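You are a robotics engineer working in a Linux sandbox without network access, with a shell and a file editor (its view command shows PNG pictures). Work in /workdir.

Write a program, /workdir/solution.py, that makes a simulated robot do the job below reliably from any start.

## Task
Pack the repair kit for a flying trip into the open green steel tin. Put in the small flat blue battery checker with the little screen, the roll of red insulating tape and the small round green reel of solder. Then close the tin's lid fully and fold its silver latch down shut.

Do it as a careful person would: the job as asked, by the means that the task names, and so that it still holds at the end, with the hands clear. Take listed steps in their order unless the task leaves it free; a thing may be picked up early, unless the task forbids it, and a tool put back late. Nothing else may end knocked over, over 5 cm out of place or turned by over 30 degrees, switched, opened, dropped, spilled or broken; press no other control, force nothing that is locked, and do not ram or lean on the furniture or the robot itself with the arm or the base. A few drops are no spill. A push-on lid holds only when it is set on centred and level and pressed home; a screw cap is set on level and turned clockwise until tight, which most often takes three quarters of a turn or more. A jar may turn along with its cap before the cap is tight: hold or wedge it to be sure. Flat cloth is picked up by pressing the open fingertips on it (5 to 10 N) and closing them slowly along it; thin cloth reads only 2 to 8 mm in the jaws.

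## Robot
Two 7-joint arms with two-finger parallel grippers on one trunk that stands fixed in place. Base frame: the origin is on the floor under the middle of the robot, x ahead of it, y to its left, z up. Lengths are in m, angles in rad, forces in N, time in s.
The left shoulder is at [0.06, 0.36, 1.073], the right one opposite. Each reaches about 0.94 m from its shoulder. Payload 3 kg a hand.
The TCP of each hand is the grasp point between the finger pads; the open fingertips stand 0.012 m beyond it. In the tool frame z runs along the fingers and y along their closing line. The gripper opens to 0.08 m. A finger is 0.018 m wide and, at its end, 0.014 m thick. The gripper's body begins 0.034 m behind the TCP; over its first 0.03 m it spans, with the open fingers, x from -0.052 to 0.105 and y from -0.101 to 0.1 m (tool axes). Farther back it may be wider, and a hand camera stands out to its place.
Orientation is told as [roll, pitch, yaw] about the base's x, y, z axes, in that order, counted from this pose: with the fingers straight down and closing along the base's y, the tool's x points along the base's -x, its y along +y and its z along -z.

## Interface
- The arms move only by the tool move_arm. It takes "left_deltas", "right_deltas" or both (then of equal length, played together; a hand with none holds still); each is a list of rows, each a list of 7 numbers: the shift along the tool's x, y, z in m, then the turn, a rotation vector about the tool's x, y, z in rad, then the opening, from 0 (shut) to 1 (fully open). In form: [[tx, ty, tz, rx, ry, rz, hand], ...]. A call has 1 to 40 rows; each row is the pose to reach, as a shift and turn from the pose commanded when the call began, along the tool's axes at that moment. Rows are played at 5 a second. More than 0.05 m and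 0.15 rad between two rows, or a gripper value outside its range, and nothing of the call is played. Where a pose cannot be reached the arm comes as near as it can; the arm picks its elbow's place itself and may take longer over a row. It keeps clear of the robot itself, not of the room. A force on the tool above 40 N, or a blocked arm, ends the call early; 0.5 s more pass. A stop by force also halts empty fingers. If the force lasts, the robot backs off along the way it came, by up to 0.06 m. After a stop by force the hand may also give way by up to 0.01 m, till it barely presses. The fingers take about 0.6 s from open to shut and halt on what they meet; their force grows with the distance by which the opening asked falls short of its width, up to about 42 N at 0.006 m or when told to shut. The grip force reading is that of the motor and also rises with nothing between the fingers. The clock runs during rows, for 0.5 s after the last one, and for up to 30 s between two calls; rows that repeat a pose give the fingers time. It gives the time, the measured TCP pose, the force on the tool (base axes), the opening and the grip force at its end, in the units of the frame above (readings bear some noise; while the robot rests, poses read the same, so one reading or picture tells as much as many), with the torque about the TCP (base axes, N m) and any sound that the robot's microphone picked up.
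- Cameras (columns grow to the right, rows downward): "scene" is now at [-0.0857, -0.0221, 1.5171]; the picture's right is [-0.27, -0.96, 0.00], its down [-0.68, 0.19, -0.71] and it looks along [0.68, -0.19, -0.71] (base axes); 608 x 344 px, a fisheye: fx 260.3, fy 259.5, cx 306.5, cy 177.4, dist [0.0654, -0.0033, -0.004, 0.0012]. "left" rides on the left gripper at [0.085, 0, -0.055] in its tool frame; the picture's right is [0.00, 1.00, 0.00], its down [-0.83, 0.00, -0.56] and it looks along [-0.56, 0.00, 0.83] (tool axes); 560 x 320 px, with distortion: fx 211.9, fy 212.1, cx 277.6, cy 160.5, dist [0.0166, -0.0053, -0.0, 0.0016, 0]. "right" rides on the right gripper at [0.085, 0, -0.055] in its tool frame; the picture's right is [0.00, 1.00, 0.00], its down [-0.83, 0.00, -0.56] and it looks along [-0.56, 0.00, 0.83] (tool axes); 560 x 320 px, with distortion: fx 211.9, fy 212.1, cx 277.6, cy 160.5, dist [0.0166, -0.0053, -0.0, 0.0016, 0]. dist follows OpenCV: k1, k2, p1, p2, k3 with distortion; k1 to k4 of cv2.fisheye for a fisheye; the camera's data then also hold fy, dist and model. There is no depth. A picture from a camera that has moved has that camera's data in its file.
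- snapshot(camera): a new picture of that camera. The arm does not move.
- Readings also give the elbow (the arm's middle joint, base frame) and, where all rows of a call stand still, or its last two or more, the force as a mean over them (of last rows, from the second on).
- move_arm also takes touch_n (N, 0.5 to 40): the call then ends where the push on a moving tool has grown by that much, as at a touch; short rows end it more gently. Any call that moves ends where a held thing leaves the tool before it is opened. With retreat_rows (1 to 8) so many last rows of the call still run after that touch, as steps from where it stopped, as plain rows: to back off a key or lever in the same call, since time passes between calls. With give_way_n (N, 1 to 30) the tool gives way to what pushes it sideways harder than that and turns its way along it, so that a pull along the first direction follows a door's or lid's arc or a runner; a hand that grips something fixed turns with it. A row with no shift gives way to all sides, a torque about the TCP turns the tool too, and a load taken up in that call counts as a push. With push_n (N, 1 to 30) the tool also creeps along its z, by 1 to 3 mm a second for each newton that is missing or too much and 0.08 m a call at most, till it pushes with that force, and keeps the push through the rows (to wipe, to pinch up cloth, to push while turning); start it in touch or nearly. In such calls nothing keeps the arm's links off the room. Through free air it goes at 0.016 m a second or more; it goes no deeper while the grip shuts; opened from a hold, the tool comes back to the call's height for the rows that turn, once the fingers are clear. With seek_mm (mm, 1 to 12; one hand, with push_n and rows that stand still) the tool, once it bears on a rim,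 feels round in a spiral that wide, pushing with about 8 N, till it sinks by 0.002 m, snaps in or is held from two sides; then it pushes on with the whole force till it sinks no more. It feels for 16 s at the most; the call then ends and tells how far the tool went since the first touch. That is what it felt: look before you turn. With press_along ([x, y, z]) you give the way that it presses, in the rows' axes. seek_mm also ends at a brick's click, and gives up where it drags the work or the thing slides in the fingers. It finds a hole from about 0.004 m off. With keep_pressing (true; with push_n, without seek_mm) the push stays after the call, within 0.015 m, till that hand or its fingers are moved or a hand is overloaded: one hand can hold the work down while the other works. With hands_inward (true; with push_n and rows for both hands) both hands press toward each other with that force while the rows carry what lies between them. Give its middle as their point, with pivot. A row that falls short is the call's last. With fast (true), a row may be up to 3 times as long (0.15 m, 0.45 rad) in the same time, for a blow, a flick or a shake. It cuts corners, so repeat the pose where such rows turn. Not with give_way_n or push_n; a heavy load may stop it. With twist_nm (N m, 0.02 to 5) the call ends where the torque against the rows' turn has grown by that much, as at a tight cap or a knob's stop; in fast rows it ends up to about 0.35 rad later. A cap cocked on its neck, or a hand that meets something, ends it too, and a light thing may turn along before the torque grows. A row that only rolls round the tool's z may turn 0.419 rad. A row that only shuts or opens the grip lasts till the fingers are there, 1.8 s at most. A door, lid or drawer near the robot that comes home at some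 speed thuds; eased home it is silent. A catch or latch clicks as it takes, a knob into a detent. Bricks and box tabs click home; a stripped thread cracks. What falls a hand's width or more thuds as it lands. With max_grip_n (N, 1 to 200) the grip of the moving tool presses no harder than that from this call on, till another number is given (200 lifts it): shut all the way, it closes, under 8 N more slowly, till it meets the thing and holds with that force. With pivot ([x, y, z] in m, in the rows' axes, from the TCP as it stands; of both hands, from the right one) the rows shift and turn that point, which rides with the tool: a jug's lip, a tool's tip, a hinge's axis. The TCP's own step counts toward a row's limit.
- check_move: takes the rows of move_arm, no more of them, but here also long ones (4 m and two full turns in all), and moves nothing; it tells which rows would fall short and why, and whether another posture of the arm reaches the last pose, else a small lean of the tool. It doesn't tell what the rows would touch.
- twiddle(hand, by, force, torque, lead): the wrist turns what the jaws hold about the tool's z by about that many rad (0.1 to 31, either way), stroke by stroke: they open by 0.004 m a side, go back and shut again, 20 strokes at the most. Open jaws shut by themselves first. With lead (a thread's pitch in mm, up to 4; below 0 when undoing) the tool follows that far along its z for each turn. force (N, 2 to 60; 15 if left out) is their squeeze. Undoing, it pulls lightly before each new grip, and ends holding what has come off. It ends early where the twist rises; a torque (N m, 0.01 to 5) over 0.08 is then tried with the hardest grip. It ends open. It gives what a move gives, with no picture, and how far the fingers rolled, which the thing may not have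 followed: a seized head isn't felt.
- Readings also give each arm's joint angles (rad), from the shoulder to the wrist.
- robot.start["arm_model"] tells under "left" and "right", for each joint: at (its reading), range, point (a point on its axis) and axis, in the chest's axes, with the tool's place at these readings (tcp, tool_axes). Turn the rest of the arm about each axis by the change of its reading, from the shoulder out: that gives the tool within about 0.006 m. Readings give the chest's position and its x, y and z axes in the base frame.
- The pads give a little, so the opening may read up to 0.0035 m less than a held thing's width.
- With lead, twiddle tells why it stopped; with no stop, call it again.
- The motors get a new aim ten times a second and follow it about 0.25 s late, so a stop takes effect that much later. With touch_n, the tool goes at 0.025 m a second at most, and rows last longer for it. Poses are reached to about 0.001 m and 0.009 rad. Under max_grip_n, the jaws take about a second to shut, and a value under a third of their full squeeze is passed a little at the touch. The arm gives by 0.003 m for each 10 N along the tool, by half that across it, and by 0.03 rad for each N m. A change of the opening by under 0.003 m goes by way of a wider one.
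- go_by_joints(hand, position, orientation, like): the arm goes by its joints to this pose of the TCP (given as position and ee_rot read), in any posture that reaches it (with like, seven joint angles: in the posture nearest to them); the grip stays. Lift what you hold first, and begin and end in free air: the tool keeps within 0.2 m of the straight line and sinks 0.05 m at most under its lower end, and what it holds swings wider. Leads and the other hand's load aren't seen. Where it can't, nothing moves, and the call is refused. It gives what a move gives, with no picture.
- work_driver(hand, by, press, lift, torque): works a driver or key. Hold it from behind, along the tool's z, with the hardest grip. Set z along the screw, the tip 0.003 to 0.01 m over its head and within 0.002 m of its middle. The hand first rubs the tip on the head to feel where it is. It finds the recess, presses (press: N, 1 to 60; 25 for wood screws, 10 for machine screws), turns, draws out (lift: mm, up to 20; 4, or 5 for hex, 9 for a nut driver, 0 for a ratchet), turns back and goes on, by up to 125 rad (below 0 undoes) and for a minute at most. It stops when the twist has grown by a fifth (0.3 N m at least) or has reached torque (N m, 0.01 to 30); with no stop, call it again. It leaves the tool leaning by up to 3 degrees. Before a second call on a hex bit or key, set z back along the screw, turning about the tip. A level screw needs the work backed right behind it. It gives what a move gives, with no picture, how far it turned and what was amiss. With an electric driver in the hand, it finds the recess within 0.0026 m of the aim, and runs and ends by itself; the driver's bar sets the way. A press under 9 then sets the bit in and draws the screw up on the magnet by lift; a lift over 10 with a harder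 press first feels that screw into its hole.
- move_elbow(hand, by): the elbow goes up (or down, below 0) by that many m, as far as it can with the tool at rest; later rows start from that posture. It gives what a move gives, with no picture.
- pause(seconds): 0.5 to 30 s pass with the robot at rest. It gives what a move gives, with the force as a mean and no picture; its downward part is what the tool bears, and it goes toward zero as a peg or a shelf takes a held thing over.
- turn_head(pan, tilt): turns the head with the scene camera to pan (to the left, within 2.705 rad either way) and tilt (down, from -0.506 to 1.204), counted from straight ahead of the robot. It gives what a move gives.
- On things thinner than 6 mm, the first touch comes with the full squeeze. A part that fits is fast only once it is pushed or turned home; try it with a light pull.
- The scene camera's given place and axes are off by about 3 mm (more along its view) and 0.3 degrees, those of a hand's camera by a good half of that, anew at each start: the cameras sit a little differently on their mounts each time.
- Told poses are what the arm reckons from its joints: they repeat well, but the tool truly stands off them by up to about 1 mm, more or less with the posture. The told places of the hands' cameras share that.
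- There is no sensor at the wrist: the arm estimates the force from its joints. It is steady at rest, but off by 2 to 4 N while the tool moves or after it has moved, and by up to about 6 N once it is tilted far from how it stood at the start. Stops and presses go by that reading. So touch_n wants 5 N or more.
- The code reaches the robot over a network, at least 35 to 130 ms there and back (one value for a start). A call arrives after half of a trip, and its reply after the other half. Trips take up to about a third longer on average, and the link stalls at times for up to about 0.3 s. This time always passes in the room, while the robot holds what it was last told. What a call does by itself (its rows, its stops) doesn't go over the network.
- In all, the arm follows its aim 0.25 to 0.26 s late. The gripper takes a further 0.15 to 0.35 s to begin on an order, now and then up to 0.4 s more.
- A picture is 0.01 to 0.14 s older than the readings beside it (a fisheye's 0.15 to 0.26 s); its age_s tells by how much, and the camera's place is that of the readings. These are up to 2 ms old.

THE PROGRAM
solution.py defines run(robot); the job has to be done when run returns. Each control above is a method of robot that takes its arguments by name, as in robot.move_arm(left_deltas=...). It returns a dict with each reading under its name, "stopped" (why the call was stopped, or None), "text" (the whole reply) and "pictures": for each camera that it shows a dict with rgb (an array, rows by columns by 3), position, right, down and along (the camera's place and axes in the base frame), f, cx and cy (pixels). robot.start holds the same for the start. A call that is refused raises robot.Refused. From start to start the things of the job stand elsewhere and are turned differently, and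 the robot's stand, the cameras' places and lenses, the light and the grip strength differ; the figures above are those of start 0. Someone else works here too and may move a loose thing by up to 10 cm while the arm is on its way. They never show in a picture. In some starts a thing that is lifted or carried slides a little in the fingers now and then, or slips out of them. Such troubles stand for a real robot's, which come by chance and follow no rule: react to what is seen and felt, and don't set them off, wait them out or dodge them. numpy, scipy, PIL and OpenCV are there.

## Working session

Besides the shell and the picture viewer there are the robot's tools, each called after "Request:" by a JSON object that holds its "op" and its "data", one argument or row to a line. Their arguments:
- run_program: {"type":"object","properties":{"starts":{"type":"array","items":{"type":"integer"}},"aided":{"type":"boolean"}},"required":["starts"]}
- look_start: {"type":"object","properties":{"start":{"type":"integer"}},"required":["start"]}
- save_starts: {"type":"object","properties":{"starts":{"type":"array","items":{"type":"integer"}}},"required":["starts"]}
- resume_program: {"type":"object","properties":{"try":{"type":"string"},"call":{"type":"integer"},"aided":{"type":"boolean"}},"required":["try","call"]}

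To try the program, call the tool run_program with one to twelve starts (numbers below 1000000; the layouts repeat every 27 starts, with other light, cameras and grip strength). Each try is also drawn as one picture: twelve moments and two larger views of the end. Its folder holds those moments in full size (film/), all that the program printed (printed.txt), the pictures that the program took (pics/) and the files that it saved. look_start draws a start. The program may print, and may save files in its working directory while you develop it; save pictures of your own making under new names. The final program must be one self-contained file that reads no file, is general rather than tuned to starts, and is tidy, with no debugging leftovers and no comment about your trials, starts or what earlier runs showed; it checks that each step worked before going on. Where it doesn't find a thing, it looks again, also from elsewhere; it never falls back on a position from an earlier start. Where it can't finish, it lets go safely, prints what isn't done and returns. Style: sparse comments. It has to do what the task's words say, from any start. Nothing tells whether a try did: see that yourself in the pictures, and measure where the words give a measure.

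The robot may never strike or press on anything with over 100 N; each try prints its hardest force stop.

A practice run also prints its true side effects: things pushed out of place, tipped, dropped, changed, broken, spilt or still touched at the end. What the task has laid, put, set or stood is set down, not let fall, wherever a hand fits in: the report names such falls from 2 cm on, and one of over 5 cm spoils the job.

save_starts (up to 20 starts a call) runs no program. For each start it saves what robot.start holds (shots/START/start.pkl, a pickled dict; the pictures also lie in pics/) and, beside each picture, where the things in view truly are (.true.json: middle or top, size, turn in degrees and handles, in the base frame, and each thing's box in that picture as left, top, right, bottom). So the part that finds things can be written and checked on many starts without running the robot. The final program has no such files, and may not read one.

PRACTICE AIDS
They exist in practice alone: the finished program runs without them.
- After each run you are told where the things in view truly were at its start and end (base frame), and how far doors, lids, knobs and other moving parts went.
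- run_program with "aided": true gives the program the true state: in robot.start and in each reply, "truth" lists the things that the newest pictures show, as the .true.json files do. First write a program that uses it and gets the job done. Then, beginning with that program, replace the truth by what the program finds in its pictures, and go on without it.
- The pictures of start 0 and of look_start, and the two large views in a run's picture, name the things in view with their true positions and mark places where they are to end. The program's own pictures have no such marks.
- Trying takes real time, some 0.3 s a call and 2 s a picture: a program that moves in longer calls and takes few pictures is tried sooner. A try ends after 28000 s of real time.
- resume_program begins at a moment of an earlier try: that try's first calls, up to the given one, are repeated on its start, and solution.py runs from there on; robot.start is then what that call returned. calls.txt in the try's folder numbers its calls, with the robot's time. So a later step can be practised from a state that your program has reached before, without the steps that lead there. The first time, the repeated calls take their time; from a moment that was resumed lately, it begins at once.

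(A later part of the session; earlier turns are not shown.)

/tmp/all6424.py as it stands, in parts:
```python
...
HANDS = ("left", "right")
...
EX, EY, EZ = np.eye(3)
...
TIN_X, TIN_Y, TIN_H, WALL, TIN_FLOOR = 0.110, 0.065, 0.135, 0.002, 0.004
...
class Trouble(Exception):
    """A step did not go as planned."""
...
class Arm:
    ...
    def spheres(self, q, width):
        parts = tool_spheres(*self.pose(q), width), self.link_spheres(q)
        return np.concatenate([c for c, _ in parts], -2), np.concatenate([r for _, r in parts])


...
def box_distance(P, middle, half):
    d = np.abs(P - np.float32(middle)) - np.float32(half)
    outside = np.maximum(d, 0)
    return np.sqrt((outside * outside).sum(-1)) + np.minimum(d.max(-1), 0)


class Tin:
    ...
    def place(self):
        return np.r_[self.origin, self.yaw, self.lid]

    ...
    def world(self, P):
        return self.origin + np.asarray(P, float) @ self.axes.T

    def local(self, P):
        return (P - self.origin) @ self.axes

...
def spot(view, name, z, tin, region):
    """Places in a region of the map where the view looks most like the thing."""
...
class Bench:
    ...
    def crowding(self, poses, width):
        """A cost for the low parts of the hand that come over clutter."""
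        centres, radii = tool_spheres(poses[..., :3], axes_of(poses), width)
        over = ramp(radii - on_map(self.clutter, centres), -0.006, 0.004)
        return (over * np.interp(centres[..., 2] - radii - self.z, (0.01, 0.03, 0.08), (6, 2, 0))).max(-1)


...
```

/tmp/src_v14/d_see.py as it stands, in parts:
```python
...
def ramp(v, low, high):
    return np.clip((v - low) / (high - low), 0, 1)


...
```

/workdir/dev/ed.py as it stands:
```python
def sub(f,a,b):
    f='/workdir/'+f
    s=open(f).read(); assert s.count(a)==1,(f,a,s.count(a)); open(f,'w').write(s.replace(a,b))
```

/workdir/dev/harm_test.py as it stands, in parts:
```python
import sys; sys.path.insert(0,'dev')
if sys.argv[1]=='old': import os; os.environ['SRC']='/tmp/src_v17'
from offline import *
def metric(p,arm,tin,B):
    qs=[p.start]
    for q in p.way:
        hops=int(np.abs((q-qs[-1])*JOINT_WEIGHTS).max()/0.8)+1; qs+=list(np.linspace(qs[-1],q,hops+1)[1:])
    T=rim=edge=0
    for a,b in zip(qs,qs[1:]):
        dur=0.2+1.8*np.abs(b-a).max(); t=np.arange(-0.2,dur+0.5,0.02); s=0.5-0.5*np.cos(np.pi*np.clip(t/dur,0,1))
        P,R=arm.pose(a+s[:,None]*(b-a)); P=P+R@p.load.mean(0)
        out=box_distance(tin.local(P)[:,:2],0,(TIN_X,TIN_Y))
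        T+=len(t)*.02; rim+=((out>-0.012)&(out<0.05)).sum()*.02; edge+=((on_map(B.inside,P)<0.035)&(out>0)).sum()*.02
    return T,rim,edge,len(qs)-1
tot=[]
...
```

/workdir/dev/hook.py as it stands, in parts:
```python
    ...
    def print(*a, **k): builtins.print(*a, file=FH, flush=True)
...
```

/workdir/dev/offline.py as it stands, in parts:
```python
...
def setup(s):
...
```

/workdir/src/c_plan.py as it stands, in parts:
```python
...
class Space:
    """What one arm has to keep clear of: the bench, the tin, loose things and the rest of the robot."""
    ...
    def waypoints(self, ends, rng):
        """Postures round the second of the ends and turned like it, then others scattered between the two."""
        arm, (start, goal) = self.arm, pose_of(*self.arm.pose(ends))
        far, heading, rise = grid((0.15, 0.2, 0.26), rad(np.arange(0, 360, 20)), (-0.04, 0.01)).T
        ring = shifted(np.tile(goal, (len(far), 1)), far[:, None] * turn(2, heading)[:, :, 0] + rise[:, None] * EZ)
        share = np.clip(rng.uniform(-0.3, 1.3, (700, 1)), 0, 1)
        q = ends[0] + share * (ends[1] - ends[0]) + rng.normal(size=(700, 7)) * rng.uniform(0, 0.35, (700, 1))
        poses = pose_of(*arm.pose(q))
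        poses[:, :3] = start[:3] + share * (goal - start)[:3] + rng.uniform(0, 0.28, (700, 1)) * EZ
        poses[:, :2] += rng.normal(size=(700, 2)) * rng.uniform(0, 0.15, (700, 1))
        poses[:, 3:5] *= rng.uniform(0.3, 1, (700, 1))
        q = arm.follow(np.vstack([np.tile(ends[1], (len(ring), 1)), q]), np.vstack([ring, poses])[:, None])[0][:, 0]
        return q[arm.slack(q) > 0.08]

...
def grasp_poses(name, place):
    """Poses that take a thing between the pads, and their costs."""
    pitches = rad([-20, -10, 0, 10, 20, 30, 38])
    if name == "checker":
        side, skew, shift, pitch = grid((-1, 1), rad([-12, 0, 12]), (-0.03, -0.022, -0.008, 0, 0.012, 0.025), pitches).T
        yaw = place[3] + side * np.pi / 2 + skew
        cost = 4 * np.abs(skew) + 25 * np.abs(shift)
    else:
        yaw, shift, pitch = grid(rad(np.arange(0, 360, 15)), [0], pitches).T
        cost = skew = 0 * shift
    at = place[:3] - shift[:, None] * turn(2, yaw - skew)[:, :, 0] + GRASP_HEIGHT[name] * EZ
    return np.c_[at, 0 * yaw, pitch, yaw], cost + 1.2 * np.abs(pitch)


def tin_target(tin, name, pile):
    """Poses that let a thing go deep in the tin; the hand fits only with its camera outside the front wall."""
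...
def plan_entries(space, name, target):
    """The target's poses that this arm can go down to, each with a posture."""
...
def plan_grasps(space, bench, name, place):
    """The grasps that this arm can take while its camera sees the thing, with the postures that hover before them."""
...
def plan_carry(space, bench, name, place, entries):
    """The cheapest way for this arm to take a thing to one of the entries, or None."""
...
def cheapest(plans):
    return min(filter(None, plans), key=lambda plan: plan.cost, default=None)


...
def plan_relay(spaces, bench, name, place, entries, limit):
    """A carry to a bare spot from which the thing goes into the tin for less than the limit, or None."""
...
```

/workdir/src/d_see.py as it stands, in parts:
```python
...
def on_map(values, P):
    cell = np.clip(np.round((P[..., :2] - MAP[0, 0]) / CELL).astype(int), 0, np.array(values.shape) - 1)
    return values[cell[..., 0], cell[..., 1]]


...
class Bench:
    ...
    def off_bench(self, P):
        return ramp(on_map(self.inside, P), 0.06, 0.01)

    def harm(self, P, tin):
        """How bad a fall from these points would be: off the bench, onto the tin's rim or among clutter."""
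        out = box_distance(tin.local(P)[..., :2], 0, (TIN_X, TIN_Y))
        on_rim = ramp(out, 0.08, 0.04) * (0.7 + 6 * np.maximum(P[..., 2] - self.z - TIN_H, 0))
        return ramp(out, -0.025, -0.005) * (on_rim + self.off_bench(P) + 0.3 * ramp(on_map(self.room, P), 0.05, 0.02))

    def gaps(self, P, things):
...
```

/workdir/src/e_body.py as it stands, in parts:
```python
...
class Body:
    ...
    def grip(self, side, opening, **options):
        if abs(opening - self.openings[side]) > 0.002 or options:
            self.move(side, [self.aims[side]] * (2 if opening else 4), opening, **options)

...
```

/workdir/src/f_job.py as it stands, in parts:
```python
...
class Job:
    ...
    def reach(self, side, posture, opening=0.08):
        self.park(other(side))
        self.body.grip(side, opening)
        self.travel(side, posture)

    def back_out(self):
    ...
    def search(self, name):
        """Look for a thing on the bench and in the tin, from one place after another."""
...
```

```bash
cd /workdir; for s in 223 233 229 225; do echo "== $s"; grep -B9 -A1 "left the tool" runs/023_start$s/dev.log | grep -v "view#\|fit_\|^Trouble" | cut -c1-210 | head -12; grep "plan " runs/023_start$s/dev.log; done; echo; grep -v "view#\|park\|fit_tin\|fit_tape\|fit_reel" runs/023_start227/dev.log | cut -c1-200 | sed -n 1,110p
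```

```text
== 223
      110.2 move right rows=12 {'touch_n': 8} p=[0.6139, -0.2028, 0.9702] r=[-0.0, 0.0, -60.0] F=[-0.7, -0.7, 0.2] w=0.07  
      113.6 move right rows=13 {'touch_n': 8} p=[0.6132, -0.2021, 0.92] r=[-0.0, 0.0, -60.0] F=[-2.1, 1.4, -1.4] w=0.07  
      115.6 move right rows=5  p=[0.6132, -0.2021, 0.9202] r=[-0.0, 0.0, -60.0] F=[-2.0, 1.4, -1.2] w=0.0468  
      117.4 move right rows=6  p=[0.6112, -0.2039, 1.0206] r=[0.0, -0.0, -60.0] F=[0.5, 1.3, 0.4] w=0.0468  
      118.7 go_b right dq=0.05  p=[0.6615, -0.2698, 1.1431] r=[2.0, 4.0, -70.0] F=[-0.4, -0.2, -2.8] w=0.0468  
      120.8 go_b right dq=0.07  p=[0.6652, -0.244, 1.2249] r=[-5.0, -5.0, -8.0] F=[-0.2, 0.4, -0.7] w=0.0 stopped (right hand): the held thing left the tool; the comm ['heard: thud, thud, thud']
  > recover [] sim=121 real=233
    plan left c=4.1 fall=0.022 drop=0.011 grasp=[ -0. -10. -17.] goal=[ 0.    -0.019  0.052] [  0.   9. 277.] hops=2 spot=None
    plan right c=4.4 fall=0.017 drop=0.016 grasp=[  0.   0. 255.] goal=[ 0.    -0.011  0.056] [  0.   3. 277.] hops=3 spot=None
    plan right c=4.0 fall=0.003 drop=0.002 grasp=[  0.   0. 300.] goal=[-0.    -0.011  0.065] [  0.   3. 277.] hops=5 spot=None
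== 233
      38.8 go_b left dq=0.04  p=[0.6881, 0.3706, 1.0435] r=[-28.0, 2.0, -89.0] F=[-0.2, -1.4, -1.5] w=0.0619  
      42.0 go_b left dq=0.01  p=[0.6714, 0.3697, 1.1381] r=[-0.0, -18.0, 178.0] F=[0.4, -0.4, -0.7] w=0.0619  
      43.4 go_b left dq=0.07  p=[0.6269, 0.1128, 1.1288] r=[0.0, -18.0, 177.0] F=[0.0, -0.4, 1.9] w=0.0619  
  > put_in ['checker'] sim=43 real=94
      44.9 move left rows=2 {'touch_n': 8} p=[0.6279, 0.1122, 1.128] r=[0.0, -18.0, 178.0] F=[0.7, 0.9, -0.2] w=0.0619  
      51.3 move left rows=29 {'touch_n': 8} p=[0.6273, 0.1118, 0.9885] r=[0.0, -18.0, 178.0] F=[-1.6, -0.6, -0.3] w=0.0619  
      54.1 move left rows=12 {'touch_n': 7} p=[0.6275, 0.1119, 0.9713] r=[0.0, -18.0, 177.0] F=[-0.9, -0.1, -0.7] w=0.0 stopped in row 11 (left hand): the held thing left the tool; 
    plan left c=6.2 fall=0.026 drop=0.001 grasp=[ 0. 30.  5.] goal=[-0.    -0.001  0.068] [  0. -18. 177.] hops=2 spot=None
    plan right c=5.7 fall=0.002 drop=0.002 grasp=[0. 0. 0.] goal=[-0.223 -0.037  0.018] [ 0.  0. 30.] hops=1 spot=[ 0.65067964 -0.11157515  0.9         1.51931442]
    plan left c=5.3 fall=0.029 drop=0.024 grasp=[  0.   0. 150.] goal=[-0.004 -0.006  0.068] [  4. -15. 177.] hops=2 spot=None
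    plan left c=3.3 fall=0.009 drop=0.001 grasp=[  0.  20. 165.] goal=[-0.    -0.001  0.069] [  0. -18. 178.] hops=2 spot=None
== 229
      26.5 move left rows=12 {'touch_n': 8} p=[0.7564, 0.3327, 0.967] r=[-0.0, -10.0, 170.0] F=[0.5, -1.1, -0.3] w=0.0801  
      30.1 move left rows=12 {'touch_n': 8} p=[0.7477, 0.3339, 0.9179] r=[-0.0, -10.0, 170.0] F=[1.5, 0.1, 0.3] w=0.0801  
      32.5 move left rows=5  p=[0.7476, 0.334, 0.9179] r=[-0.0, -10.0, 170.0] F=[1.6, -1.2, 0.8] w=0.0616  
      34.2 move left rows=6  p=[0.7687, 0.3336, 1.0166] r=[-0.0, -10.0, 170.0] F=[0.5, 0.1, -0.5] w=0.0616  
      38.1 go_b left dq=0.14  p=[0.7512, 0.2942, 1.1054] r=[0.0, 8.0, -57.0] F=[0.5, -0.5, 0.0] w=0.0 stopped (left hand): the held thing left the tool; the comma ['heard: thud']
  > recover [] sim=38 real=84
    plan left c=4.1 fall=0.022 drop=0.011 grasp=[  0. -10. 170.] goal=[ 0.    -0.019  0.052] [  0.   9. 311.] hops=2 spot=None
    plan left c=4.1 fall=0.022 drop=0.011 grasp=[  0. -10. 266.] goal=[ 0.    -0.019  0.052] [  0.   9. 310.] hops=2 spot=None
    plan right c=4.3 fall=0.017 drop=0.017 grasp=[  0.   0. 285.] goal=[-0.    -0.013  0.056] [  0.   0. 312.] hops=3 spot=None
    plan right c=2.9 fall=0.003 drop=0.003 grasp=[  0.   0. 300.] goal=[ 0.    -0.013  0.065] [  0.   0. 311.] hops=2 spot=None
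== 225
      28.1 move left rows=12 {'touch_n': 8} p=[0.7472, 0.3098, 0.9683] r=[0.0, -0.0, 71.0] F=[-2.1, -0.4, 2.5] w=0.0801  
      32.1 move left rows=13 {'touch_n': 8} p=[0.7474, 0.31, 0.9185] r=[0.0, -0.0, 71.0] F=[-0.5, 0.6, 2.9] w=0.0801  
      34.3 move left rows=5  p=[0.747, 0.3098, 0.9178] r=[0.0, -0.0, 71.0] F=[-1.7, 0.5, 0.7] w=0.0616  
      36.3 move left rows=6  p=[0.7476, 0.3078, 1.0203] r=[0.0, -0.0, 71.0] F=[0.0, 1.1, 0.1] w=0.0 stopped in row 6 (left hand): the held thing left the tool;  
  > recover [] sim=36 real=70
    plan left c=6.6 fall=0.027 drop=0.024 grasp=[ 0.  0. 70.] goal=[-0.    -0.027  0.052] [  0.   6. 442.] hops=3 spot=None
    plan left c=6.9 fall=0.030 drop=0.030 grasp=[  0.  10. 250.] goal=[-0.    -0.019  0.052] [  0.   9. 442.] hops=3 spot=None
    plan right c=3.2 fall=0.017 drop=0.011 grasp=[ 0. 10.  0.] goal=[-0.    -0.016  0.056] [  0.  -6. 442.] hops=1 spot=None
    plan right c=1.7 fall=0.003 drop=0.002 grasp=[ 0.  0. 60.] goal=[ 0.    -0.017  0.065] [  0.  -6. 442.] hops=2 spot=None

  > survey [] sim=0 real=0
      3.1 go_b left dq=0.02  p=[0.3308, 0.44, 1.4003] r=[0.0, -0.0, -0.0] F=[1.5, -2.3, -0.9] w=0.08  
      4.7 go_b right dq=0.02  p=[0.3299, -0.4403, 1.3998] r=[0.0, 0.0, -0.0] F=[2.0, 0.9, -1.1] w=0.08  
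    fit_checker n=6 m=0.95 [0.573 0.25  0.9   0.469] 
  > choose ['checker'] sim=6 real=39
    plan left c=5.3 fall=0.020 drop=0.005 grasp=[ -0. -20. -75.] goal=[-0.    -0.021  0.052] [  0.   6. 339.] hops=2 spot=None
  > take ['checker'] sim=6 real=57
      22.6 go_b left dq=0.05  p=[0.5539, 0.3057, 1.0117] r=[0.0, -20.0, -75.0] F=[0.0, 0.7, -1.7] w=0.08  
    fit_checker n=1 m=0.85 [0.576 0.245 0.9   0.463] 
    fit_checker n=1 m=0.85 [0.576 0.245 0.9   0.463] 
      26.4 move left rows=12 {'touch_n': 8} p=[0.5608, 0.2843, 0.9651] r=[0.0, -20.0, -75.0] F=[0.1, -0.7, 0.5] w=0.08  
    fit_checker n=1 m=0.85 [0.576 0.245 0.9   0.462] 
    fit_checker n=1 m=0.85 [0.576 0.245 0.9   0.462] 
      30.0 move left rows=11 {'touch_n': 8} p=[0.5644, 0.2672, 0.9179] r=[0.0, -20.0, -76.0] F=[3.5, -1.1, -0.3] w=0.08  
      32.0 move left rows=5  p=[0.5644, 0.2672, 0.9179] r=[0.0, -20.0, -76.0] F=[3.7, -1.7, -0.3] w=0.0668  
      33.6 move left rows=3  p=[0.5645, 0.2672, 0.9179] r=[0.0, -20.0, -76.0] F=[3.6, -1.8, 0.2] w=0.08  
Trouble: the checker was not gripped squarely.
  > recover [] sim=34 real=88
      35.5 move left rows=6  p=[0.5524, 0.3054, 1.0121] r=[0.0, -20.0, -75.0] F=[2.3, -1.0, -2.4] w=0.08  
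  > search ['checker'] sim=36 real=90
      38.0 go_b left dq=0.02  p=[0.33, 0.44, 1.4] r=[0.0, -0.0, 0.0] F=[0.0, -1.0, -4.3] w=0.08  
    fit_checker n=3 m=0.94 [0.573 0.25  0.9   0.461] 
    fit_checker n=3 m=0.94 [0.573 0.25  0.9   0.46 ] 
  > choose ['checker'] sim=38 real=101
    plan left c=6.5 fall=0.019 drop=0.003 grasp=[ -0. -20. -76.] goal=[-0.    -0.019  0.052] [  0.   9. 339.] hops=2 spot=None
  > take ['checker'] sim=38 real=119
      48.6 go_b left dq=0.02  p=[0.5541, 0.306, 1.012] r=[-0.0, -20.0, -75.0] F=[1.2, -0.3, -1.5] w=0.08  
    fit_checker n=1 m=0.85 [0.576 0.245 0.9   0.456] 
    fit_checker n=1 m=0.85 [0.576 0.245 0.9   0.456] 
      52.4 move left rows=12 {'touch_n': 8} p=[0.56, 0.2838, 0.9652] r=[-0.0, -20.0, -76.0] F=[1.0, 0.6, -0.4] w=0.08  
    fit_checker n=1 m=0.85 [0.575 0.245 0.9   0.456] 
    fit_checker n=1 m=0.85 [0.575 0.245 0.9   0.456] 
      56.2 move left rows=12 {'touch_n': 8} p=[0.5649, 0.267, 0.9181] r=[-0.0, -20.0, -76.0] F=[1.7, 0.4, -0.7] w=0.08  
      58.2 move left rows=5  p=[0.5648, 0.2671, 0.9181] r=[-0.0, -20.0, -76.0] F=[1.1, 0.7, -1.2] w=0.067  
      59.9 move left rows=3  p=[0.5648, 0.2671, 0.9181] r=[-0.0, -20.0, -76.0] F=[0.7, 0.5, -1.2] w=0.08  
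Trouble: the checker was not gripped squarely.
  > recover [] sim=60 real=145
      61.7 move left rows=6  p=[0.5535, 0.3062, 1.0124] r=[-0.0, -20.0, -76.0] F=[0.6, -1.4, -1.9] w=0.08  
  > search ['checker'] sim=62 real=147
      64.5 go_b left dq=0.02  p=[0.3294, 0.4405, 1.4001] r=[-0.0, -0.0, -0.0] F=[2.4, -4.7, -1.1] w=0.08  
    fit_checker n=3 m=0.94 [0.573 0.25  0.9   0.458] 
    fit_checker n=3 m=0.94 [0.573 0.25  0.9   0.458] 
  > choose ['checker'] sim=64 real=156
    plan left c=8.0 fall=0.019 drop=0.003 grasp=[ -0. -20. -76.] goal=[ 0.    -0.019  0.052] [  0.   9. 339.] hops=2 spot=None
  > take ['checker'] sim=64 real=164
      73.4 go_b left dq=0.03  p=[0.5072, 0.3749, 1.2237] r=[-8.0, -12.0, -44.0] F=[1.5, -0.9, -2.8] w=0.08  
      75.1 go_b left dq=0.01  p=[0.5539, 0.3056, 1.012] r=[0.0, -20.0, -76.0] F=[1.3, -1.4, -0.3] w=0.08  
    fit_checker n=1 m=0.85 [0.576 0.245 0.9   0.455] 
    fit_checker n=1 m=0.85 [0.576 0.245 0.9   0.455] 
      78.9 move left rows=12 {'touch_n': 8} p=[0.5605, 0.2839, 0.9649] r=[0.0, -20.0, -76.0] F=[1.8, -1.0, -0.1] w=0.08  
    fit_checker n=1 m=0.85 [0.576 0.244 0.9   0.454] 
    fit_checker n=1 m=0.85 [0.576 0.244 0.9   0.454] 
      82.6 move left rows=12 {'touch_n': 8} p=[0.5648, 0.2664, 0.9179] r=[0.0, -20.0, -76.0] F=[2.6, 0.2, -0.6] w=0.08  
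      84.7 move left rows=5  p=[0.5648, 0.2665, 0.918] r=[0.0, -20.0, -76.0] F=[1.8, 0.2, -1.0] w=0.0668  
      86.3 move left rows=3  p=[0.5648, 0.2665, 0.9181] r=[0.0, -20.0, -76.0] F=[1.4, 0.2, -1.1] w=0.08  
Trouble: the checker was not gripped squarely.
  > recover [] sim=86 real=192
      88.1 move left rows=6  p=[0.5538, 0.3061, 1.0124] r=[0.0, -20.0, -76.0] F=[3.2, -0.1, -2.3] w=0.08  
  > search ['checker'] sim=88 real=193
      90.7 go_b left dq=0.02  p=[0.3294, 0.4401, 1.4001] r=[-0.0, -0.0, 0.0] F=[2.6, -2.1, -2.9] w=0.08  
    fit_checker n=3 m=0.94 [0.573 0.25  0.9   0.452] 
    fit_checker n=3 m=0.94 [0.573 0.25  0.9   0.452] 
  > choose ['checker'] sim=91 real=208
    plan left c=8.5 fall=0.034 drop=0.024 grasp=[ -0.  20. -52.] goal=[ 0.    -0.011  0.056] [  0.   3. 339.] hops=2 spot=None
  > take ['checker'] sim=91 real=220
      100.8 go_b left dq=0.01  p=[0.522, 0.3737, 1.2409] r=[1.0, 10.0, -24.0] F=[-0.4, -1.5, -1.7] w=0.08  
      102.4 go_b left dq=0.03  p=[0.5941, 0.223, 1.0118] r=[-0.0, 20.0, -52.0] F=[0.9, 0.2, -0.8] w=0.08  
    fit_checker n=1 m=0.86 [0.575 0.248 0.9   0.453] 
    fit_checker n=1 m=0.86 [0.575 0.248 0.9   0.453] 
      106.2 move left rows=12 {'touch_n': 8} p=[0.5852, 0.235, 0.9648] r=[0.0, 20.0, -52.0] F=[-0.9, -1.2, -1.4] w=0.08  
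    fit_checker n=1 m=0.85 [0.574 0.248 0.9   0.452] 
    fit_checker n=1 m=0.85 [0.574 0.248 0.9   0.452] 
      110.0 move left rows=12 {'touch_n': 8} p=[0.5739, 0.2483, 0.9178] r=[0.0, 20.0, -52.0] F=[1.0, -1.1, -1.2] w=0.08  
      112.1 move left rows=5  p=[0.5739, 0.2483, 0.9179] r=[0.0, 20.0, -52.0] F=[0.0, -1.4, -1.4] w=0.067  
      113.7 move left rows=3  p=[0.5739, 0.2483, 0.9179] r=[0.0, 20.0, -52.0] F=[0.2, -1.7, -1.5] w=0.08  
Trouble: the checker was not gripped squarely.
  > recover [] sim=114 real=250
      115.6 move left rows=6  p=[0.594, 0.2238, 1.012] r=[0.0, 20.0, -52.0] F=[0.6, -0.8, -2.2] w=0.08  
  > search ['checker'] sim=116 real=252
      117.1 go_b left dq=0.01  p=[0.5214, 0.3758, 1.2409] r=[2.0, 10.0, -24.0] F=[0.9, -1.8, -2.9] w=0.08  
      118.7 go_b left dq=0.02  p=[0.3296, 0.4402, 1.4004] r=[0.0, -0.0, 0.0] F=[1.9, -2.0, -2.2] w=0.08  
    fit_checker n=3 m=0.94 [0.573 0.25  0.9   0.449] 
    fit_checker n=3 m=0.94 [0.573 0.25  0.9   0.449] 
  > choose ['checker'] sim=119 real=263
    plan right c=8.7 fall=0.030 drop=0.030 grasp=[ -0.  10. -76.] goal=[-0.    -0.019  0.052] [  0.   9. 339.] hops=2 spot=None
  > take ['checker'] sim=119 real=270
      128.9 go_b right dq=0.04  p=[0.5004, -0.227, 1.301] r=[10.0, 19.0, -16.0] F=[1.7, -1.6, 0.1] w=0.08  
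      130.8 go_b right dq=0.04  p=[0.4659, 0.0815, 1.1279] r=[-18.0, 33.0, -48.0] F=[0.4, -1.8, -0.6] w=0.08  
      132.1 go_b right dq=0.01  p=[0.5427, 0.1595, 1.0688] r=[-13.0, 19.0, -65.0] F=[0.1, -1.2, -0.5] w=0.08  
      133.4 go_b right dq=0.02  p=[0.5664, 0.256, 1.0166] r=[-0.0, 10.0, -76.0] F=[0.9, -1.5, -0.4] w=0.08  
    fit_checker n=1 m=0.85 [0.573 0.25  0.9   0.458] 
    fit_checker n=1 m=0.85 [0.573 0.25  0.9   0.459] 
      137.0 move right rows=11 {'touch_n': 8} p=[0.5641, 0.2638, 0.9677] r=[-0.0, 10.0, -76.0] F=[0.4, -0.9, 0.1] w=0.08  
    fit_checker n=1 m=0.85 [0.573 0.249 0.9   0.455] 
    fit_checker n=1 m=0.85 [0.573 0.249 0.9   0.455] 
      140.6 move right rows=11 {'touch_n': 8} p=[0.5625, 0.2716, 0.9179] r=[-0.0, 10.0, -76.0] F=[0.5, -1.9, 0.9] w=0.08  
      142.6 move right rows=5  p=[0.5626, 0.2717, 0.9181] r=[-0.0, 10.0, -76.0] F=[0.9, -2.2, 0.5] w=0.066  
      144.2 move right rows=3  p=[0.5626, 0.2717, 0.9181] r=[-0.0, 10.0, -76.0] F=[1.1, -2.3, 0.4] w=0.08  
Trouble: the checker was not gripped squarely.
  > recover [] sim=144 real=300
      146.1 move right rows=6  p=[0.5659, 0.2557, 1.0164] r=[0.0, 10.0, -76.0] F=[0.8, 0.5, -2.0] w=0.08  
  > search ['checker'] sim=146 real=302
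      148.0 go_b right dq=0.01  p=[0.5885, 0.0448, 1.1853] r=[-8.0, 7.0, -60.0] F=[1.9, 0.0, 0.2] w=0.08  
      149.5 go_b right dq=0.02  p=[0.5019, -0.1751, 1.3347] r=[-18.0, 6.0, -45.0] F=[0.6, 2.1, 0.1] w=0.08  
      151.3 go_b right dq=0.00  p=[0.4418, -0.3466, 1.387] r=[-3.0, 9.0, -22.0] F=[0.8, 0.7, -0.4] w=0.08  
      153.1 go_b right dq=0.02  p=[0.3296, -0.4397, 1.4006] r=[0.0, -0.0, 0.0] F=[2.1, 0.1, -0.2] w=0.08  
    fit_checker n=3 m=0.94 [0.574 0.25  0.9   0.441] 
    fit_checker n=3 m=0.94 [0.574 0.25  0.9   0.441] 
  > choose ['checker'] sim=153 real=315
    plan right c=9.5 fall=0.034 drop=0.024 grasp=[ -0.  20. -53.] goal=[-0.    -0.011  0.056] [  0.   3. 339.] hops=2 spot=None
```

```bash
cd /workdir && cp -r src /tmp/src_v18 && python3 - <<'E'
exec(open('dev/ed.py').read())
C,D,F='src/c_plan.py','src/d_see.py','src/f_job.py'
sub(D,'''        """How bad a fall from these points would be: off the bench, onto the tin's rim or among clutter."""
        out = box_distance(tin.local(P)[..., :2], 0, (TIN_X, TIN_Y))
        on_rim = ramp(out, 0.08, 0.04) * (0.7 + 6 * np.maximum(P[..., 2] - self.z - TIN_H, 0))
        return ramp(out, -0.025, -0.005) * (on_rim + self.off_bench(P) + 0.3 * ramp(on_map(self.room, P), 0.05, 0.02))
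''','''        """How bad a fall from these points would be: from high up, onto the tin's rim, into clutter or off the bench."""
        out, height = box_distance(tin.local(P)[..., :2], 0, (TIN_X, TIN_Y)), P[..., 2] - self.z
        high = 3 * np.maximum(height - 0.11, 0) * (0.5 + 0.7 * ramp(on_map(self.inside, P), 0.25, 0.08))
        on_rim = ramp(out, 0.08, 0.04) * (0.7 + 4 * np.maximum(height - TIN_H, 0))
        cluttered = 0.3 * ramp(on_map(self.room, P), 0.05, 0.02)
        return ramp(out, -0.025, -0.005) * (high + on_rim + cluttered + self.off_bench(P))
''')
sub(C,'cost = 4 * np.abs(skew) + 25','cost = 16 * np.abs(skew) + 25')
sub(C,'''        poses[:, :3] = start[:3] + share * (goal - start)[:3] + rng.uniform(0, 0.28, (700, 1)) * EZ
''','''        rise = rng.uniform(0, 0.55, (700, 1)) ** 2 - 0.03 * share
        poses[:, :3] = start[:3] + share * (goal - start)[:3] + rise * EZ
''')
sub(F,'''            body.grip(side, opening)
            raise Trouble(f"the {name} was not gripped squarely")''','''            body.grip(side, opening)
            self.blocked.append(self.things[name])
            raise Trouble(f"the {name} was not gripped squarely")''')
sub('dev/harm_test.py',"os.environ['SRC']='/tmp/src_v17'","os.environ['SRC']='/tmp/src_v18'")
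sub('dev/harm_test.py',"T=rim=edge=0","T=rim=edge=h1=h2=0")
sub('dev/harm_test.py',"    return T,rim,edge,len(qs)-1","        h1+=((P[:,2]>1.05)&(out>0)).sum()*.02; h2+=((P[:,2]>1.13)&(out>0)).sum()*.02\n    return T,rim,edge,len(qs)-1,h1,h2")
sub('dev/harm_test.py',"""e={m[2]:.1f} h={m[3]}\"""","""e={m[2]:.1f} h={m[3]} hi={m[4]:.1f}/{m[5]:.1f}\"+(' SKEW' if n=='checker' and abs(np.cos(p.grasp[5]-place[3]))>0.1 else '')""")
E
export OMP_NUM_THREADS=1; (timeout 560 python3 dev/harm_test.py old $(seq 0 26) > /tmp/h0.txt 2>&1 & timeout 560 python3 dev/harm_test.py new $(seq 0 26) > /tmp/h1.txt 2>&1; wait); grep -c SKEW /tmp/h0.txt; tail -1 /tmp/h0.txt; cat /tmp/h1.txt
```

```text
5
mean [5.34 0.17 0.01 2.82 2.48 1.17] 85
 0 | c l f=20 T=13 rim=0.1 e=0.0 h=6 hi=4.1/1.8 | t r f=16 T=4 rim=0.3 e=0.0 h=2 hi=1.8/0.0 | r r f=3 T=4 rim=0.2 e=0.0 h=2 hi=0.4/0.0 | 13s
 1 | c r f=22 T=3 rim=0.1 e=0.0 h=2 hi=1.3/0.0 | t r f=16 T=4 rim=0.1 e=0.0 h=2 hi=0.3/0.0 | r r f=3 T=3 rim=0.1 e=0.0 h=2 hi=1.6/0.0 | 22s
 2 | c l f=21 T=12 rim=0.3 e=0.0 h=5 hi=2.5/2.1 | t r f=16 T=3 rim=0.3 e=0.0 h=2 hi=0.4/0.0 | r r f=3 T=3 rim=0.2 e=0.0 h=2 hi=0.6/0.0 | 14s
 3 | c l f=20 T=11 rim=0.3 e=0.0 h=6 hi=3.8/3.6 SKEW | t l f=16 T=3 rim=0.2 e=0.0 h=2 hi=0.2/0.0 | r l f=3 T=5 rim=0.2 e=0.0 h=2 hi=1.8/0.0 | 11s
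 4 | c l f=20 T=6 rim=0.3 e=0.0 h=2 hi=2.5/0.0 | t r f=16 T=3 rim=0.1 e=0.0 h=2 hi=0.2/0.0 | r r f=3 T=3 rim=0.1 e=0.0 h=2 hi=1.3/0.0 | 15s
 5 | c l f=21 T=7 rim=0.2 e=0.0 h=4 hi=0.5/0.2 | t r f=16 T=3 rim=0.2 e=0.0 h=2 hi=0.4/0.0 | r r f=3 T=2 rim=0.1 e=0.0 h=2 hi=1.1/0.0 | 13s
 6 | c l f=22 T=6 rim=0.1 e=0.0 h=3 hi=0.2/0.0 | t r f=16 T=5 rim=0.1 e=0.0 h=3 hi=1.7/1.4 | r r f=3 T=5 rim=0.2 e=0.0 h=3 hi=2.0/1.6 | 15s
 7 | c l f=22 T=4 rim=0.2 e=0.0 h=2 hi=0.4/0.0 | t r f=16 T=5 rim=0.1 e=0.0 h=3 hi=2.1/1.8 | r r f=3 T=10 rim=0.2 e=0.0 h=4 hi=2.1/1.7 | 14s
 8 | c l f=39 T=8 rim=0.2 e=0.0 h=4 hi=2.3/2.0 | t r f=16 T=3 rim=0.1 e=0.0 h=2 hi=0.3/0.0 | r r f=3 T=4 rim=0.3 e=0.0 h=2 hi=1.9/0.0 | 26s
 9 | c l f=27 T=6 rim=0.2 e=0.0 h=4 hi=3.2/2.9 | t r f=16 T=5 rim=0.2 e=0.0 h=3 hi=0.3/0.0 | r r f=3 T=3 rim=0.2 e=0.0 h=2 hi=0.5/0.0 | 11s
10 | c r f=22 T=9 rim=0.2 e=0.0 h=5 hi=2.2/1.9 | t r f=16 T=3 rim=0.2 e=0.0 h=2 hi=1.2/0.0 | r r f=3 T=3 rim=0.1 e=0.0 h=2 hi=0.2/0.0 | 14s
11 | c l f=19 T=6 rim=0.2 e=0.0 h=3 hi=1.6/0.0 SKEW | t r f=16 T=5 rim=0.2 e=0.0 h=3 hi=0.4/0.1 | r r f=3 T=4 rim=0.1 e=0.0 h=3 hi=1.8/1.5 | 18s
12 | c l f=19 T=9 rim=0.1 e=0.0 h=3 hi=1.5/0.0 | t r f=16 T=6 rim=0.2 e=0.0 h=3 hi=2.5/2.2 | r r f=3 T=6 rim=0.2 e=0.0 h=3 hi=2.3/1.8 | 17s
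13 | c l f=22 T=8 rim=0.1 e=0.0 h=3 hi=1.5/0.0 | t r f=16 T=5 rim=0.2 e=0.0 h=3 hi=1.9/1.6 | r r f=3 T=6 rim=0.2 e=0.0 h=4 hi=1.5/0.3 | 14s
14 | c l f=20 T=7 rim=0.4 e=0.0 h=4 hi=2.1/0.4 | t r f=16 T=3 rim=0.1 e=0.0 h=2 hi=0.2/0.0 | r r f=3 T=3 rim=0.1 e=0.0 h=2 hi=0.2/0.0 | 20s
15 | c l f=22 T=5 rim=0.2 e=0.0 h=3 hi=1.9/1.5 | t r f=16 T=3 rim=0.1 e=0.0 h=2 hi=0.2/0.0 | r r f=3 T=3 rim=0.1 e=0.0 h=2 hi=1.5/0.0 | 20s
16 | c l f=30 T=10 rim=0.2 e=0.0 h=4 hi=1.8/0.0 | t r f=16 T=5 rim=0.1 e=0.0 h=3 hi=2.0/1.7 | r r f=8 T=5 rim=0.1 e=0.0 h=3 hi=1.7/1.5 | 15s
17 | c l f=26 T=7 rim=0.6 e=0.0 h=2 hi=0.8/0.0 | t Rr f=2 T=1 rim=0.0 e=0.0 h=1 hi=0.8/0.0 l f=28 T=3 rim=0.2 e=0.0 h=2 hi=0.2/0.0 | r l f=9 T=4 rim=0.4 e=0.0 h=2 hi=0.3/0.0 | 31s
18 | c l f=22 T=8 rim=0.2 e=0.0 h=4 hi=1.8/1.4 | t r f=16 T=3 rim=0.2 e=0.0 h=2 hi=0.6/0.0 | r r f=3 T=3 rim=0.1 e=0.0 h=2 hi=1.3/0.0 | 12s
19 | c l f=29 T=11 rim=0.1 e=0.0 h=4 hi=2.0/1.5 | t r f=16 T=4 rim=0.2 e=0.0 h=2 hi=0.3/0.0 | r r f=3 T=3 rim=0.1 e=0.0 h=2 hi=0.2/0.0 | 14s
20 | c l f=31 T=4 rim=0.2 e=0.0 h=2 hi=0.5/0.0 | t l f=33 T=10 rim=0.6 e=0.0 h=5 hi=3.7/3.3 | r Rr f=2 T=5 rim=0.3 e=0.0 h=3 hi=4.0/1.6 l f=12 T=4 rim=0.3 e=0.0 h=2 hi=0.2/0.0 | 19s
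21 | c l f=21 T=11 rim=0.3 e=0.0 h=4 hi=3.3/0.0 | t r f=16 T=3 rim=0.1 e=0.0 h=2 hi=0.2/0.0 | r r f=3 T=3 rim=0.2 e=0.0 h=2 hi=0.3/0.0 | 13s
22 | c r f=31 T=12 rim=0.4 e=0.0 h=6 hi=2.2/2.0 SKEW | t r f=16 T=3 rim=0.2 e=0.0 h=2 hi=0.2/0.0 | r r f=3 T=4 rim=0.1 e=0.0 h=3 hi=0.2/0.0 | 11s
23 | c l f=20 T=12 rim=0.2 e=0.0 h=4 hi=2.1/1.8 | t r f=16 T=3 rim=0.2 e=0.0 h=2 hi=0.3/0.0 | r r f=3 T=4 rim=0.2 e=0.0 h=2 hi=0.5/0.0 | 13s
24 | c l f=22 T=4 rim=0.2 e=0.0 h=2 hi=0.2/0.1 | t l f=16 T=10 rim=0.2 e=0.0 h=5 hi=2.0/1.8 | r Rr f=2 T=9 rim=0.6 e=0.0 h=4 hi=3.6/2.2 l f=3 T=4 rim=0.2 e=0.0 h=2 hi=0.4/0.0 | 22s
25 | c l f=19 T=11 rim=0.2 e=0.0 h=4 hi=0.3/0.0 | t r f=16 T=5 rim=0.2 e=0.0 h=3 hi=2.2/1.8 | r r f=3 T=7 rim=0.2 e=0.0 h=3 hi=1.9/0.5 | 13s
26 | c l f=22 T=7 rim=0.2 e=0.0 h=3 hi=0.6/0.0 | t l f=16 T=11 rim=0.4 e=0.0 h=6 hi=2.4/0.8 | r l f=3 T=7 rim=0.2 e=0.0 h=4 hi=1.9/1.7 | 14s
mean [5.54 0.21 0.   2.9  1.35 0.64] 84
```

```bash
cd /workdir && grep "plan \|rows=5 .*w=0.06" runs/023_start227/dev.log | cut -c1-150 | tail -12; python3 - <<'E'
import re,glob,numpy as np
for f in sorted(glob.glob('runs/0[12]*/dev.log')):
    L=open(f).read().splitlines(); yaw=None; intake=False
    for l in L:
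        m=re.search(r'fit_checker n=1 .*\[ ?\S+ +\S+ +\S+ +(\S+?) *\]',l)
        if m: yaw=np.degrees(float(m.group(1)))
        if l.startswith('  > '): intake="take ['checker']" in l
        m=re.search(r'rows=5  p=.* r=\[(.*?)\] .* w=(\S+)',l)
        if m and intake and yaw is not None:
            r=eval('['+m.group(1)+']'); sk=(r[2]-yaw)%180-90
            if abs(sk)>5: print(f.split('/')[1],round(sk),r,m.group(2))
            intake=False
E
```

```text
    plan left c=8.0 fall=0.019 drop=0.003 grasp=[ -0. -20. -76.] goal=[ 0.    -0.019  0.052] [  0.   9. 339.] hops=2 spot=None
      84.7 move left rows=5  p=[0.5648, 0.2665, 0.918] r=[0.0, -20.0, -76.0] F=[1.8, 0.2, -1.0] w=0.0668  
    plan left c=8.5 fall=0.034 drop=0.024 grasp=[ -0.  20. -52.] goal=[ 0.    -0.011  0.056] [  0.   3. 339.] hops=2 spot=None
      112.1 move left rows=5  p=[0.5739, 0.2483, 0.9179] r=[0.0, 20.0, -52.0] F=[0.0, -1.4, -1.4] w=0.067  
    plan right c=8.7 fall=0.030 drop=0.030 grasp=[ -0.  10. -76.] goal=[-0.    -0.019  0.052] [  0.   9. 339.] hops=2 spot=None
      142.6 move right rows=5  p=[0.5626, 0.2717, 0.9181] r=[-0.0, 10.0, -76.0] F=[0.9, -2.2, 0.5] w=0.066  
    plan right c=9.5 fall=0.034 drop=0.024 grasp=[ -0.  20. -53.] goal=[-0.    -0.011  0.056] [  0.   3. 339.] hops=2 spot=None
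      179.0 move right rows=5  p=[0.573, 0.2493, 0.9184] r=[0.0, 20.0, -53.0] F=[0.7, -0.6, 0.0] w=0.0665  
    plan left c=9.2 fall=0.025 drop=0.002 grasp=[  0.  38. 103.] goal=[-0.    -0.011  0.06 ] [  0.  -6. 339.] hops=2 spot=None
      210.6 move left rows=5  p=[0.5616, 0.2667, 0.9183] r=[0.0, 38.0, 103.0] F=[3.5, -0.3, -2.1] w=0.0635  
    plan right c=3.4 fall=0.017 drop=0.017 grasp=[  0.   0. 330.] goal=[-0.    -0.019  0.056] [  0.   0. 339.] hops=3 spot=None
    plan right c=2.6 fall=0.003 drop=0.003 grasp=[0. 0. 0.] goal=[-0.    -0.019  0.065] [  0.   0. 339.] hops=3 spot=None
```

```bash
cd /workdir && for d in runs/016_start11 runs/022_start219 runs/017_start57 runs/017_start76; do echo $d; grep -m8 "plan \|rows=5 .*w=0.06\|fit_checker n=1" $d/dev.log | cut -c1-150; done; cat > dev/skew_test.py <<'E'
import sys; sys.path.insert(0,'dev')
from offline import *
for s in map(int,sys.argv[1:]):
    arms,tin,things,park,B=setup(s); n='checker'; place=things.pop(n); target=tin_target(tin,n,tin.world([0,-.014,TIN_FLOOR]))
    sp=[Space(arms[h],tin,things,arms[o].spheres(park[o],0.08)) for h,o in zip(HANDS,HANDS[::-1])]
    en=[plan_entries(x,n,target) for x in sp]; print(s,place.round(2),tin.place().round(2))
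    g0=grasp_poses
    for skew in (1,0):
        def grasp_poses(name,place):
            p,c=g0(name,place); k=(np.abs(np.cos(p[:,5]-place[3]))<0.01)|bool(skew); return p[k],c[k]
        for x,e in zip(sp,en):
            G=plan_grasps(x,B,n,place); p=plan_carry(x,B,n,place,e)
            print('  skew',skew,x.arm.side,len(G[0]),np.sort(G[2])[:2].round(1),len(e.q),p and (round(p.cost,1),round(p.fall,3),np.degrees(p.grasp[3:]).round(),round(float(B.crowding(p.grasp,.08)),1)))
        p=cheapest(plan_carry(x,B,n,place,e) for x,e in zip(sp,en))
        r=plan_relay(sp,B,n,place,en,99); print('   relay',r and (r.side,round(r.cost,1),r.spot.round(2),np.degrees(r.grasp[3:]).round()))
    grasp_poses=g0
E
export OMP_NUM_THREADS=1; (timeout 560 python3 dev/skew_test.py 3 11 > /tmp/h0.txt 2>&1 & timeout 560 python3 dev/skew_test.py 22 8 > /tmp/h1.txt 2>&1; wait); cat /tmp/h0.txt /tmp/h1.txt
```

```text
runs/016_start11
    plan left c=4.1 fall=0.022 drop=0.010 grasp=[ -0. -20. -75.] goal=[ 0.    -0.025  0.052] [  0.   0. 339.] hops=2 spot=None
    fit_checker n=1 m=0.85 [0.575 0.245 0.9   0.461] err=[ 0.9 -3.2] -1 true=[0.574, 0.248, 0.913]
    fit_checker n=1 m=0.85 [0.575 0.245 0.9   0.461] err=[ 0.9 -3.2] -1 true=[0.574, 0.248, 0.913]
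    fit_checker n=1 m=0.85 [0.575 0.244 0.9   0.461] err=[ 0.7 -4. ] -1 true=[0.574, 0.248, 0.913]
    fit_checker n=1 m=0.85 [0.575 0.244 0.9   0.461] err=[ 0.7 -4. ] -1 true=[0.574, 0.248, 0.913]
      31.4 move left rows=5  p=[0.5629, 0.2664, 0.9184] r=[0.0, -20.0, -76.0] F=[-1.2, 1.3, 2.1] w=0.0646  
    plan right c=2.3 fall=0.017 drop=0.017 grasp=[ 0.  0. 30.] goal=[-0.    -0.013  0.056] [  0.   0. 338.] hops=2 spot=None
      75.6 move right rows=5  p=[0.6715, -0.2902, 0.9161] r=[0.0, -0.0, 30.0] F=[0.6, -2.4, 2.1] w=0.0602  
runs/022_start219
    plan left c=8.0 fall=0.031 drop=0.011 grasp=[  0.  38. 145.] goal=[-0.    -0.011  0.056] [ 0.  3. 90.] hops=3 spot=None
    fit_checker n=1 m=0.96 [0.799 0.315 0.9   4.289] 
    fit_checker n=1 m=0.96 [0.799 0.315 0.9   4.289] 
    fit_checker n=1 m=0.87 [0.799 0.315 0.9   4.291] 
    fit_checker n=1 m=0.87 [0.799 0.315 0.9   4.291] 
      33.7 move left rows=5  p=[0.7915, 0.3183, 0.9184] r=[-0.0, 38.0, 144.0] F=[-0.1, 4.6, 0.7] w=0.0633  
    plan left c=2.5 fall=0.017 drop=0.017 grasp=[ 0.  0. 90.] goal=[ 0.    -0.013  0.056] [ 0.  0. 91.] hops=2 spot=None
      78.1 move left rows=5  p=[0.6136, -0.0119, 0.9162] r=[0.0, 0.0, 90.0] F=[-0.1, 1.0, 0.3] w=0.0608  
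runs/017_start57
    plan left c=5.7 fall=0.020 drop=0.005 grasp=[  0. -20. 325.] goal=[ 0.    -0.021  0.052] [ 0.  6. 91.] hops=4 spot=None
    fit_checker n=1 m=0.87 [0.799 0.315 0.9   4.295] err=[ 2.5 -0.5] +0 true=[0.796, 0.316, 0.913]
    fit_checker n=1 m=0.87 [0.799 0.315 0.9   4.294] err=[ 2.5 -0.5] +0 true=[0.796, 0.316, 0.913]
    fit_checker n=1 m=0.85 [0.801 0.314 0.9   4.291] err=[ 4.5 -1.8] -0 true=[0.796, 0.316, 0.913]
    fit_checker n=1 m=0.85 [0.801 0.314 0.9   4.291] err=[ 4.5 -1.8] -0 true=[0.796, 0.316, 0.913]
      30.7 move left rows=5  p=[0.7777, 0.3246, 0.918] r=[-0.0, -20.0, -36.0] F=[-1.1, 2.0, 2.1] w=0.0644  
    plan left c=2.0 fall=0.017 drop=0.016 grasp=[ 0.  0. 30.] goal=[ 0.    -0.011  0.056] [ 0.  3. 92.] hops=2 spot=None
      71.8 move left rows=5  p=[0.6116, -0.0078, 0.9159] r=[0.0, 0.0, 30.0] F=[-1.2, -1.1, 3.8] w=0.0608  
runs/017_start76
    plan right c=7.3 fall=0.031 drop=0.010 grasp=[ -0.  38. -75.] goal=[ 0.    -0.013  0.056] [  0.   0. 102.] hops=3 spot=None
    fit_checker n=1 m=1.00 [0.619 0.275 0.9   0.475] err=[-1.9  1.3] +0 true=[0.621, 0.274, 0.913]
    fit_checker n=1 m=1.00 [0.619 0.275 0.9   0.475] err=[-1.9  1.3] +0 true=[0.621, 0.274, 0.913]
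    fit_checker n=1 m=0.93 [0.619 0.275 0.9   0.476] err=[-1.9  1. ] +0 true=[0.621, 0.274, 0.913]
    fit_checker n=1 m=0.93 [0.619 0.275 0.9   0.476] err=[-1.9  1. ] +0 true=[0.621, 0.274, 0.913]
      35.8 move right rows=5  p=[0.6226, 0.2678, 0.918] r=[0.0, 38.0, -74.0] F=[1.8, -1.1, 2.0] w=0.0627  
    plan right c=2.0 fall=0.017 drop=0.016 grasp=[ 0.  0. 60.] goal=[ 0.    -0.015  0.056] [  0.  -3. 102.] hops=2 spot=None
      76.4 move right rows=5  p=[0.6353, -0.353, 0.9163] r=[-0.0, -0.0, 60.0] F=[0.4, -0.3, 1.5] w=0.0604  
3 [ 0.8   0.32  0.9  -1.99] [0.73 0.17 0.9  0.02 1.71]
  skew 1 left 27 [2.1 2.3] 149 (np.float64(13.0), np.float64(0.02), array([ -0., -20., -36.]), 0.4)
  skew 1 right 0 [] 34 None
   relay ('left', np.float64(9.8), array([ 0.65, -0.13,  0.9 ,  0.8 ]), array([  -0.,   30., -204.]))
  skew 0 left 27 [2.1 2.3] 149 (np.float64(13.0), np.float64(0.02), array([ -0., -20., -36.]), 0.4)
  skew 0 right 0 [] 34 None
   relay ('left', np.float64(9.8), array([ 0.65, -0.13,  0.9 ,  0.8 ]), array([  -0.,   30., -204.]))
11 [0.57 0.25 0.9  0.47] [ 0.63  0.03  0.9  -1.94  1.71]
  skew 1 left 441 [1.9 2. ] 149 (np.float64(9.3), np.float64(0.019), array([ -0., -20., -75.]), 1.1)
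  skew 1 right 105 [2.2 2.3] 149 (np.float64(11.4), np.float64(0.034), array([ -0.,  10., -63.]), 4.4)
   relay ('left', np.float64(6.2), array([ 0.61,  0.3 ,  0.9 , -1.94]), array([ -0.,   0., -63.]))
  skew 0 left 441 [1.9 2. ] 149 (np.float64(9.3), np.float64(0.019), array([ -0., -20., -75.]), 1.1)
  skew 0 right 105 [2.2 2.3] 149 (np.float64(11.4), np.float64(0.034), array([ -0.,  10., -63.]), 4.4)
   relay ('left', np.float64(6.2), array([ 0.61,  0.3 ,  0.9 , -1.94]), array([ -0.,   0., -63.]))
22 [0.62 0.27 0.9  0.47] [ 0.62 -0.14  0.9   0.23  1.71]
  skew 1 left 473 [0.  0.1] 0 None
  skew 1 right 26 [4.2 4.2] 149 (np.float64(15.3), np.float64(0.031), array([ -0.,  38., -75.]), 0.0)
   relay ('right', np.float64(11.6), array([ 0.72, -0.26,  0.9 , -0.56]), array([ -0.,  30., -75.]))
  skew 0 left 473 [0.  0.1] 0 None
  skew 0 right 26 [4.2 4.2] 149 (np.float64(15.3), np.float64(0.031), array([ -0.,  38., -75.]), 0.0)
   relay ('right', np.float64(11.6), array([ 0.72, -0.26,  0.9 , -0.56]), array([ -0.,  30., -75.]))
8 [0.79 0.37 0.9  1.52] [ 0.74 -0.05  0.9  -0.59  1.71]
  skew 1 left 417 [0. 0.] 149 (np.float64(10.0), np.float64(0.039), array([-0.,  0., -3.]), 0.0)
  skew 1 right 0 [] 149 None
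   relay ('left', np.float64(11.9), array([ 0.71,  0.15,  0.9 , -0.59]), array([-0.,  0., -3.]))
  skew 0 left 417 [0. 0.] 149 (np.float64(10.0), np.float64(0.039), array([-0.,  0., -3.]), 0.0)
  skew 0 right 0 [] 149 None
   relay ('left', np.float64(11.9), array([ 0.71,  0.15,  0.9 , -0.59]), array([-0.,  0., -3.]))
```

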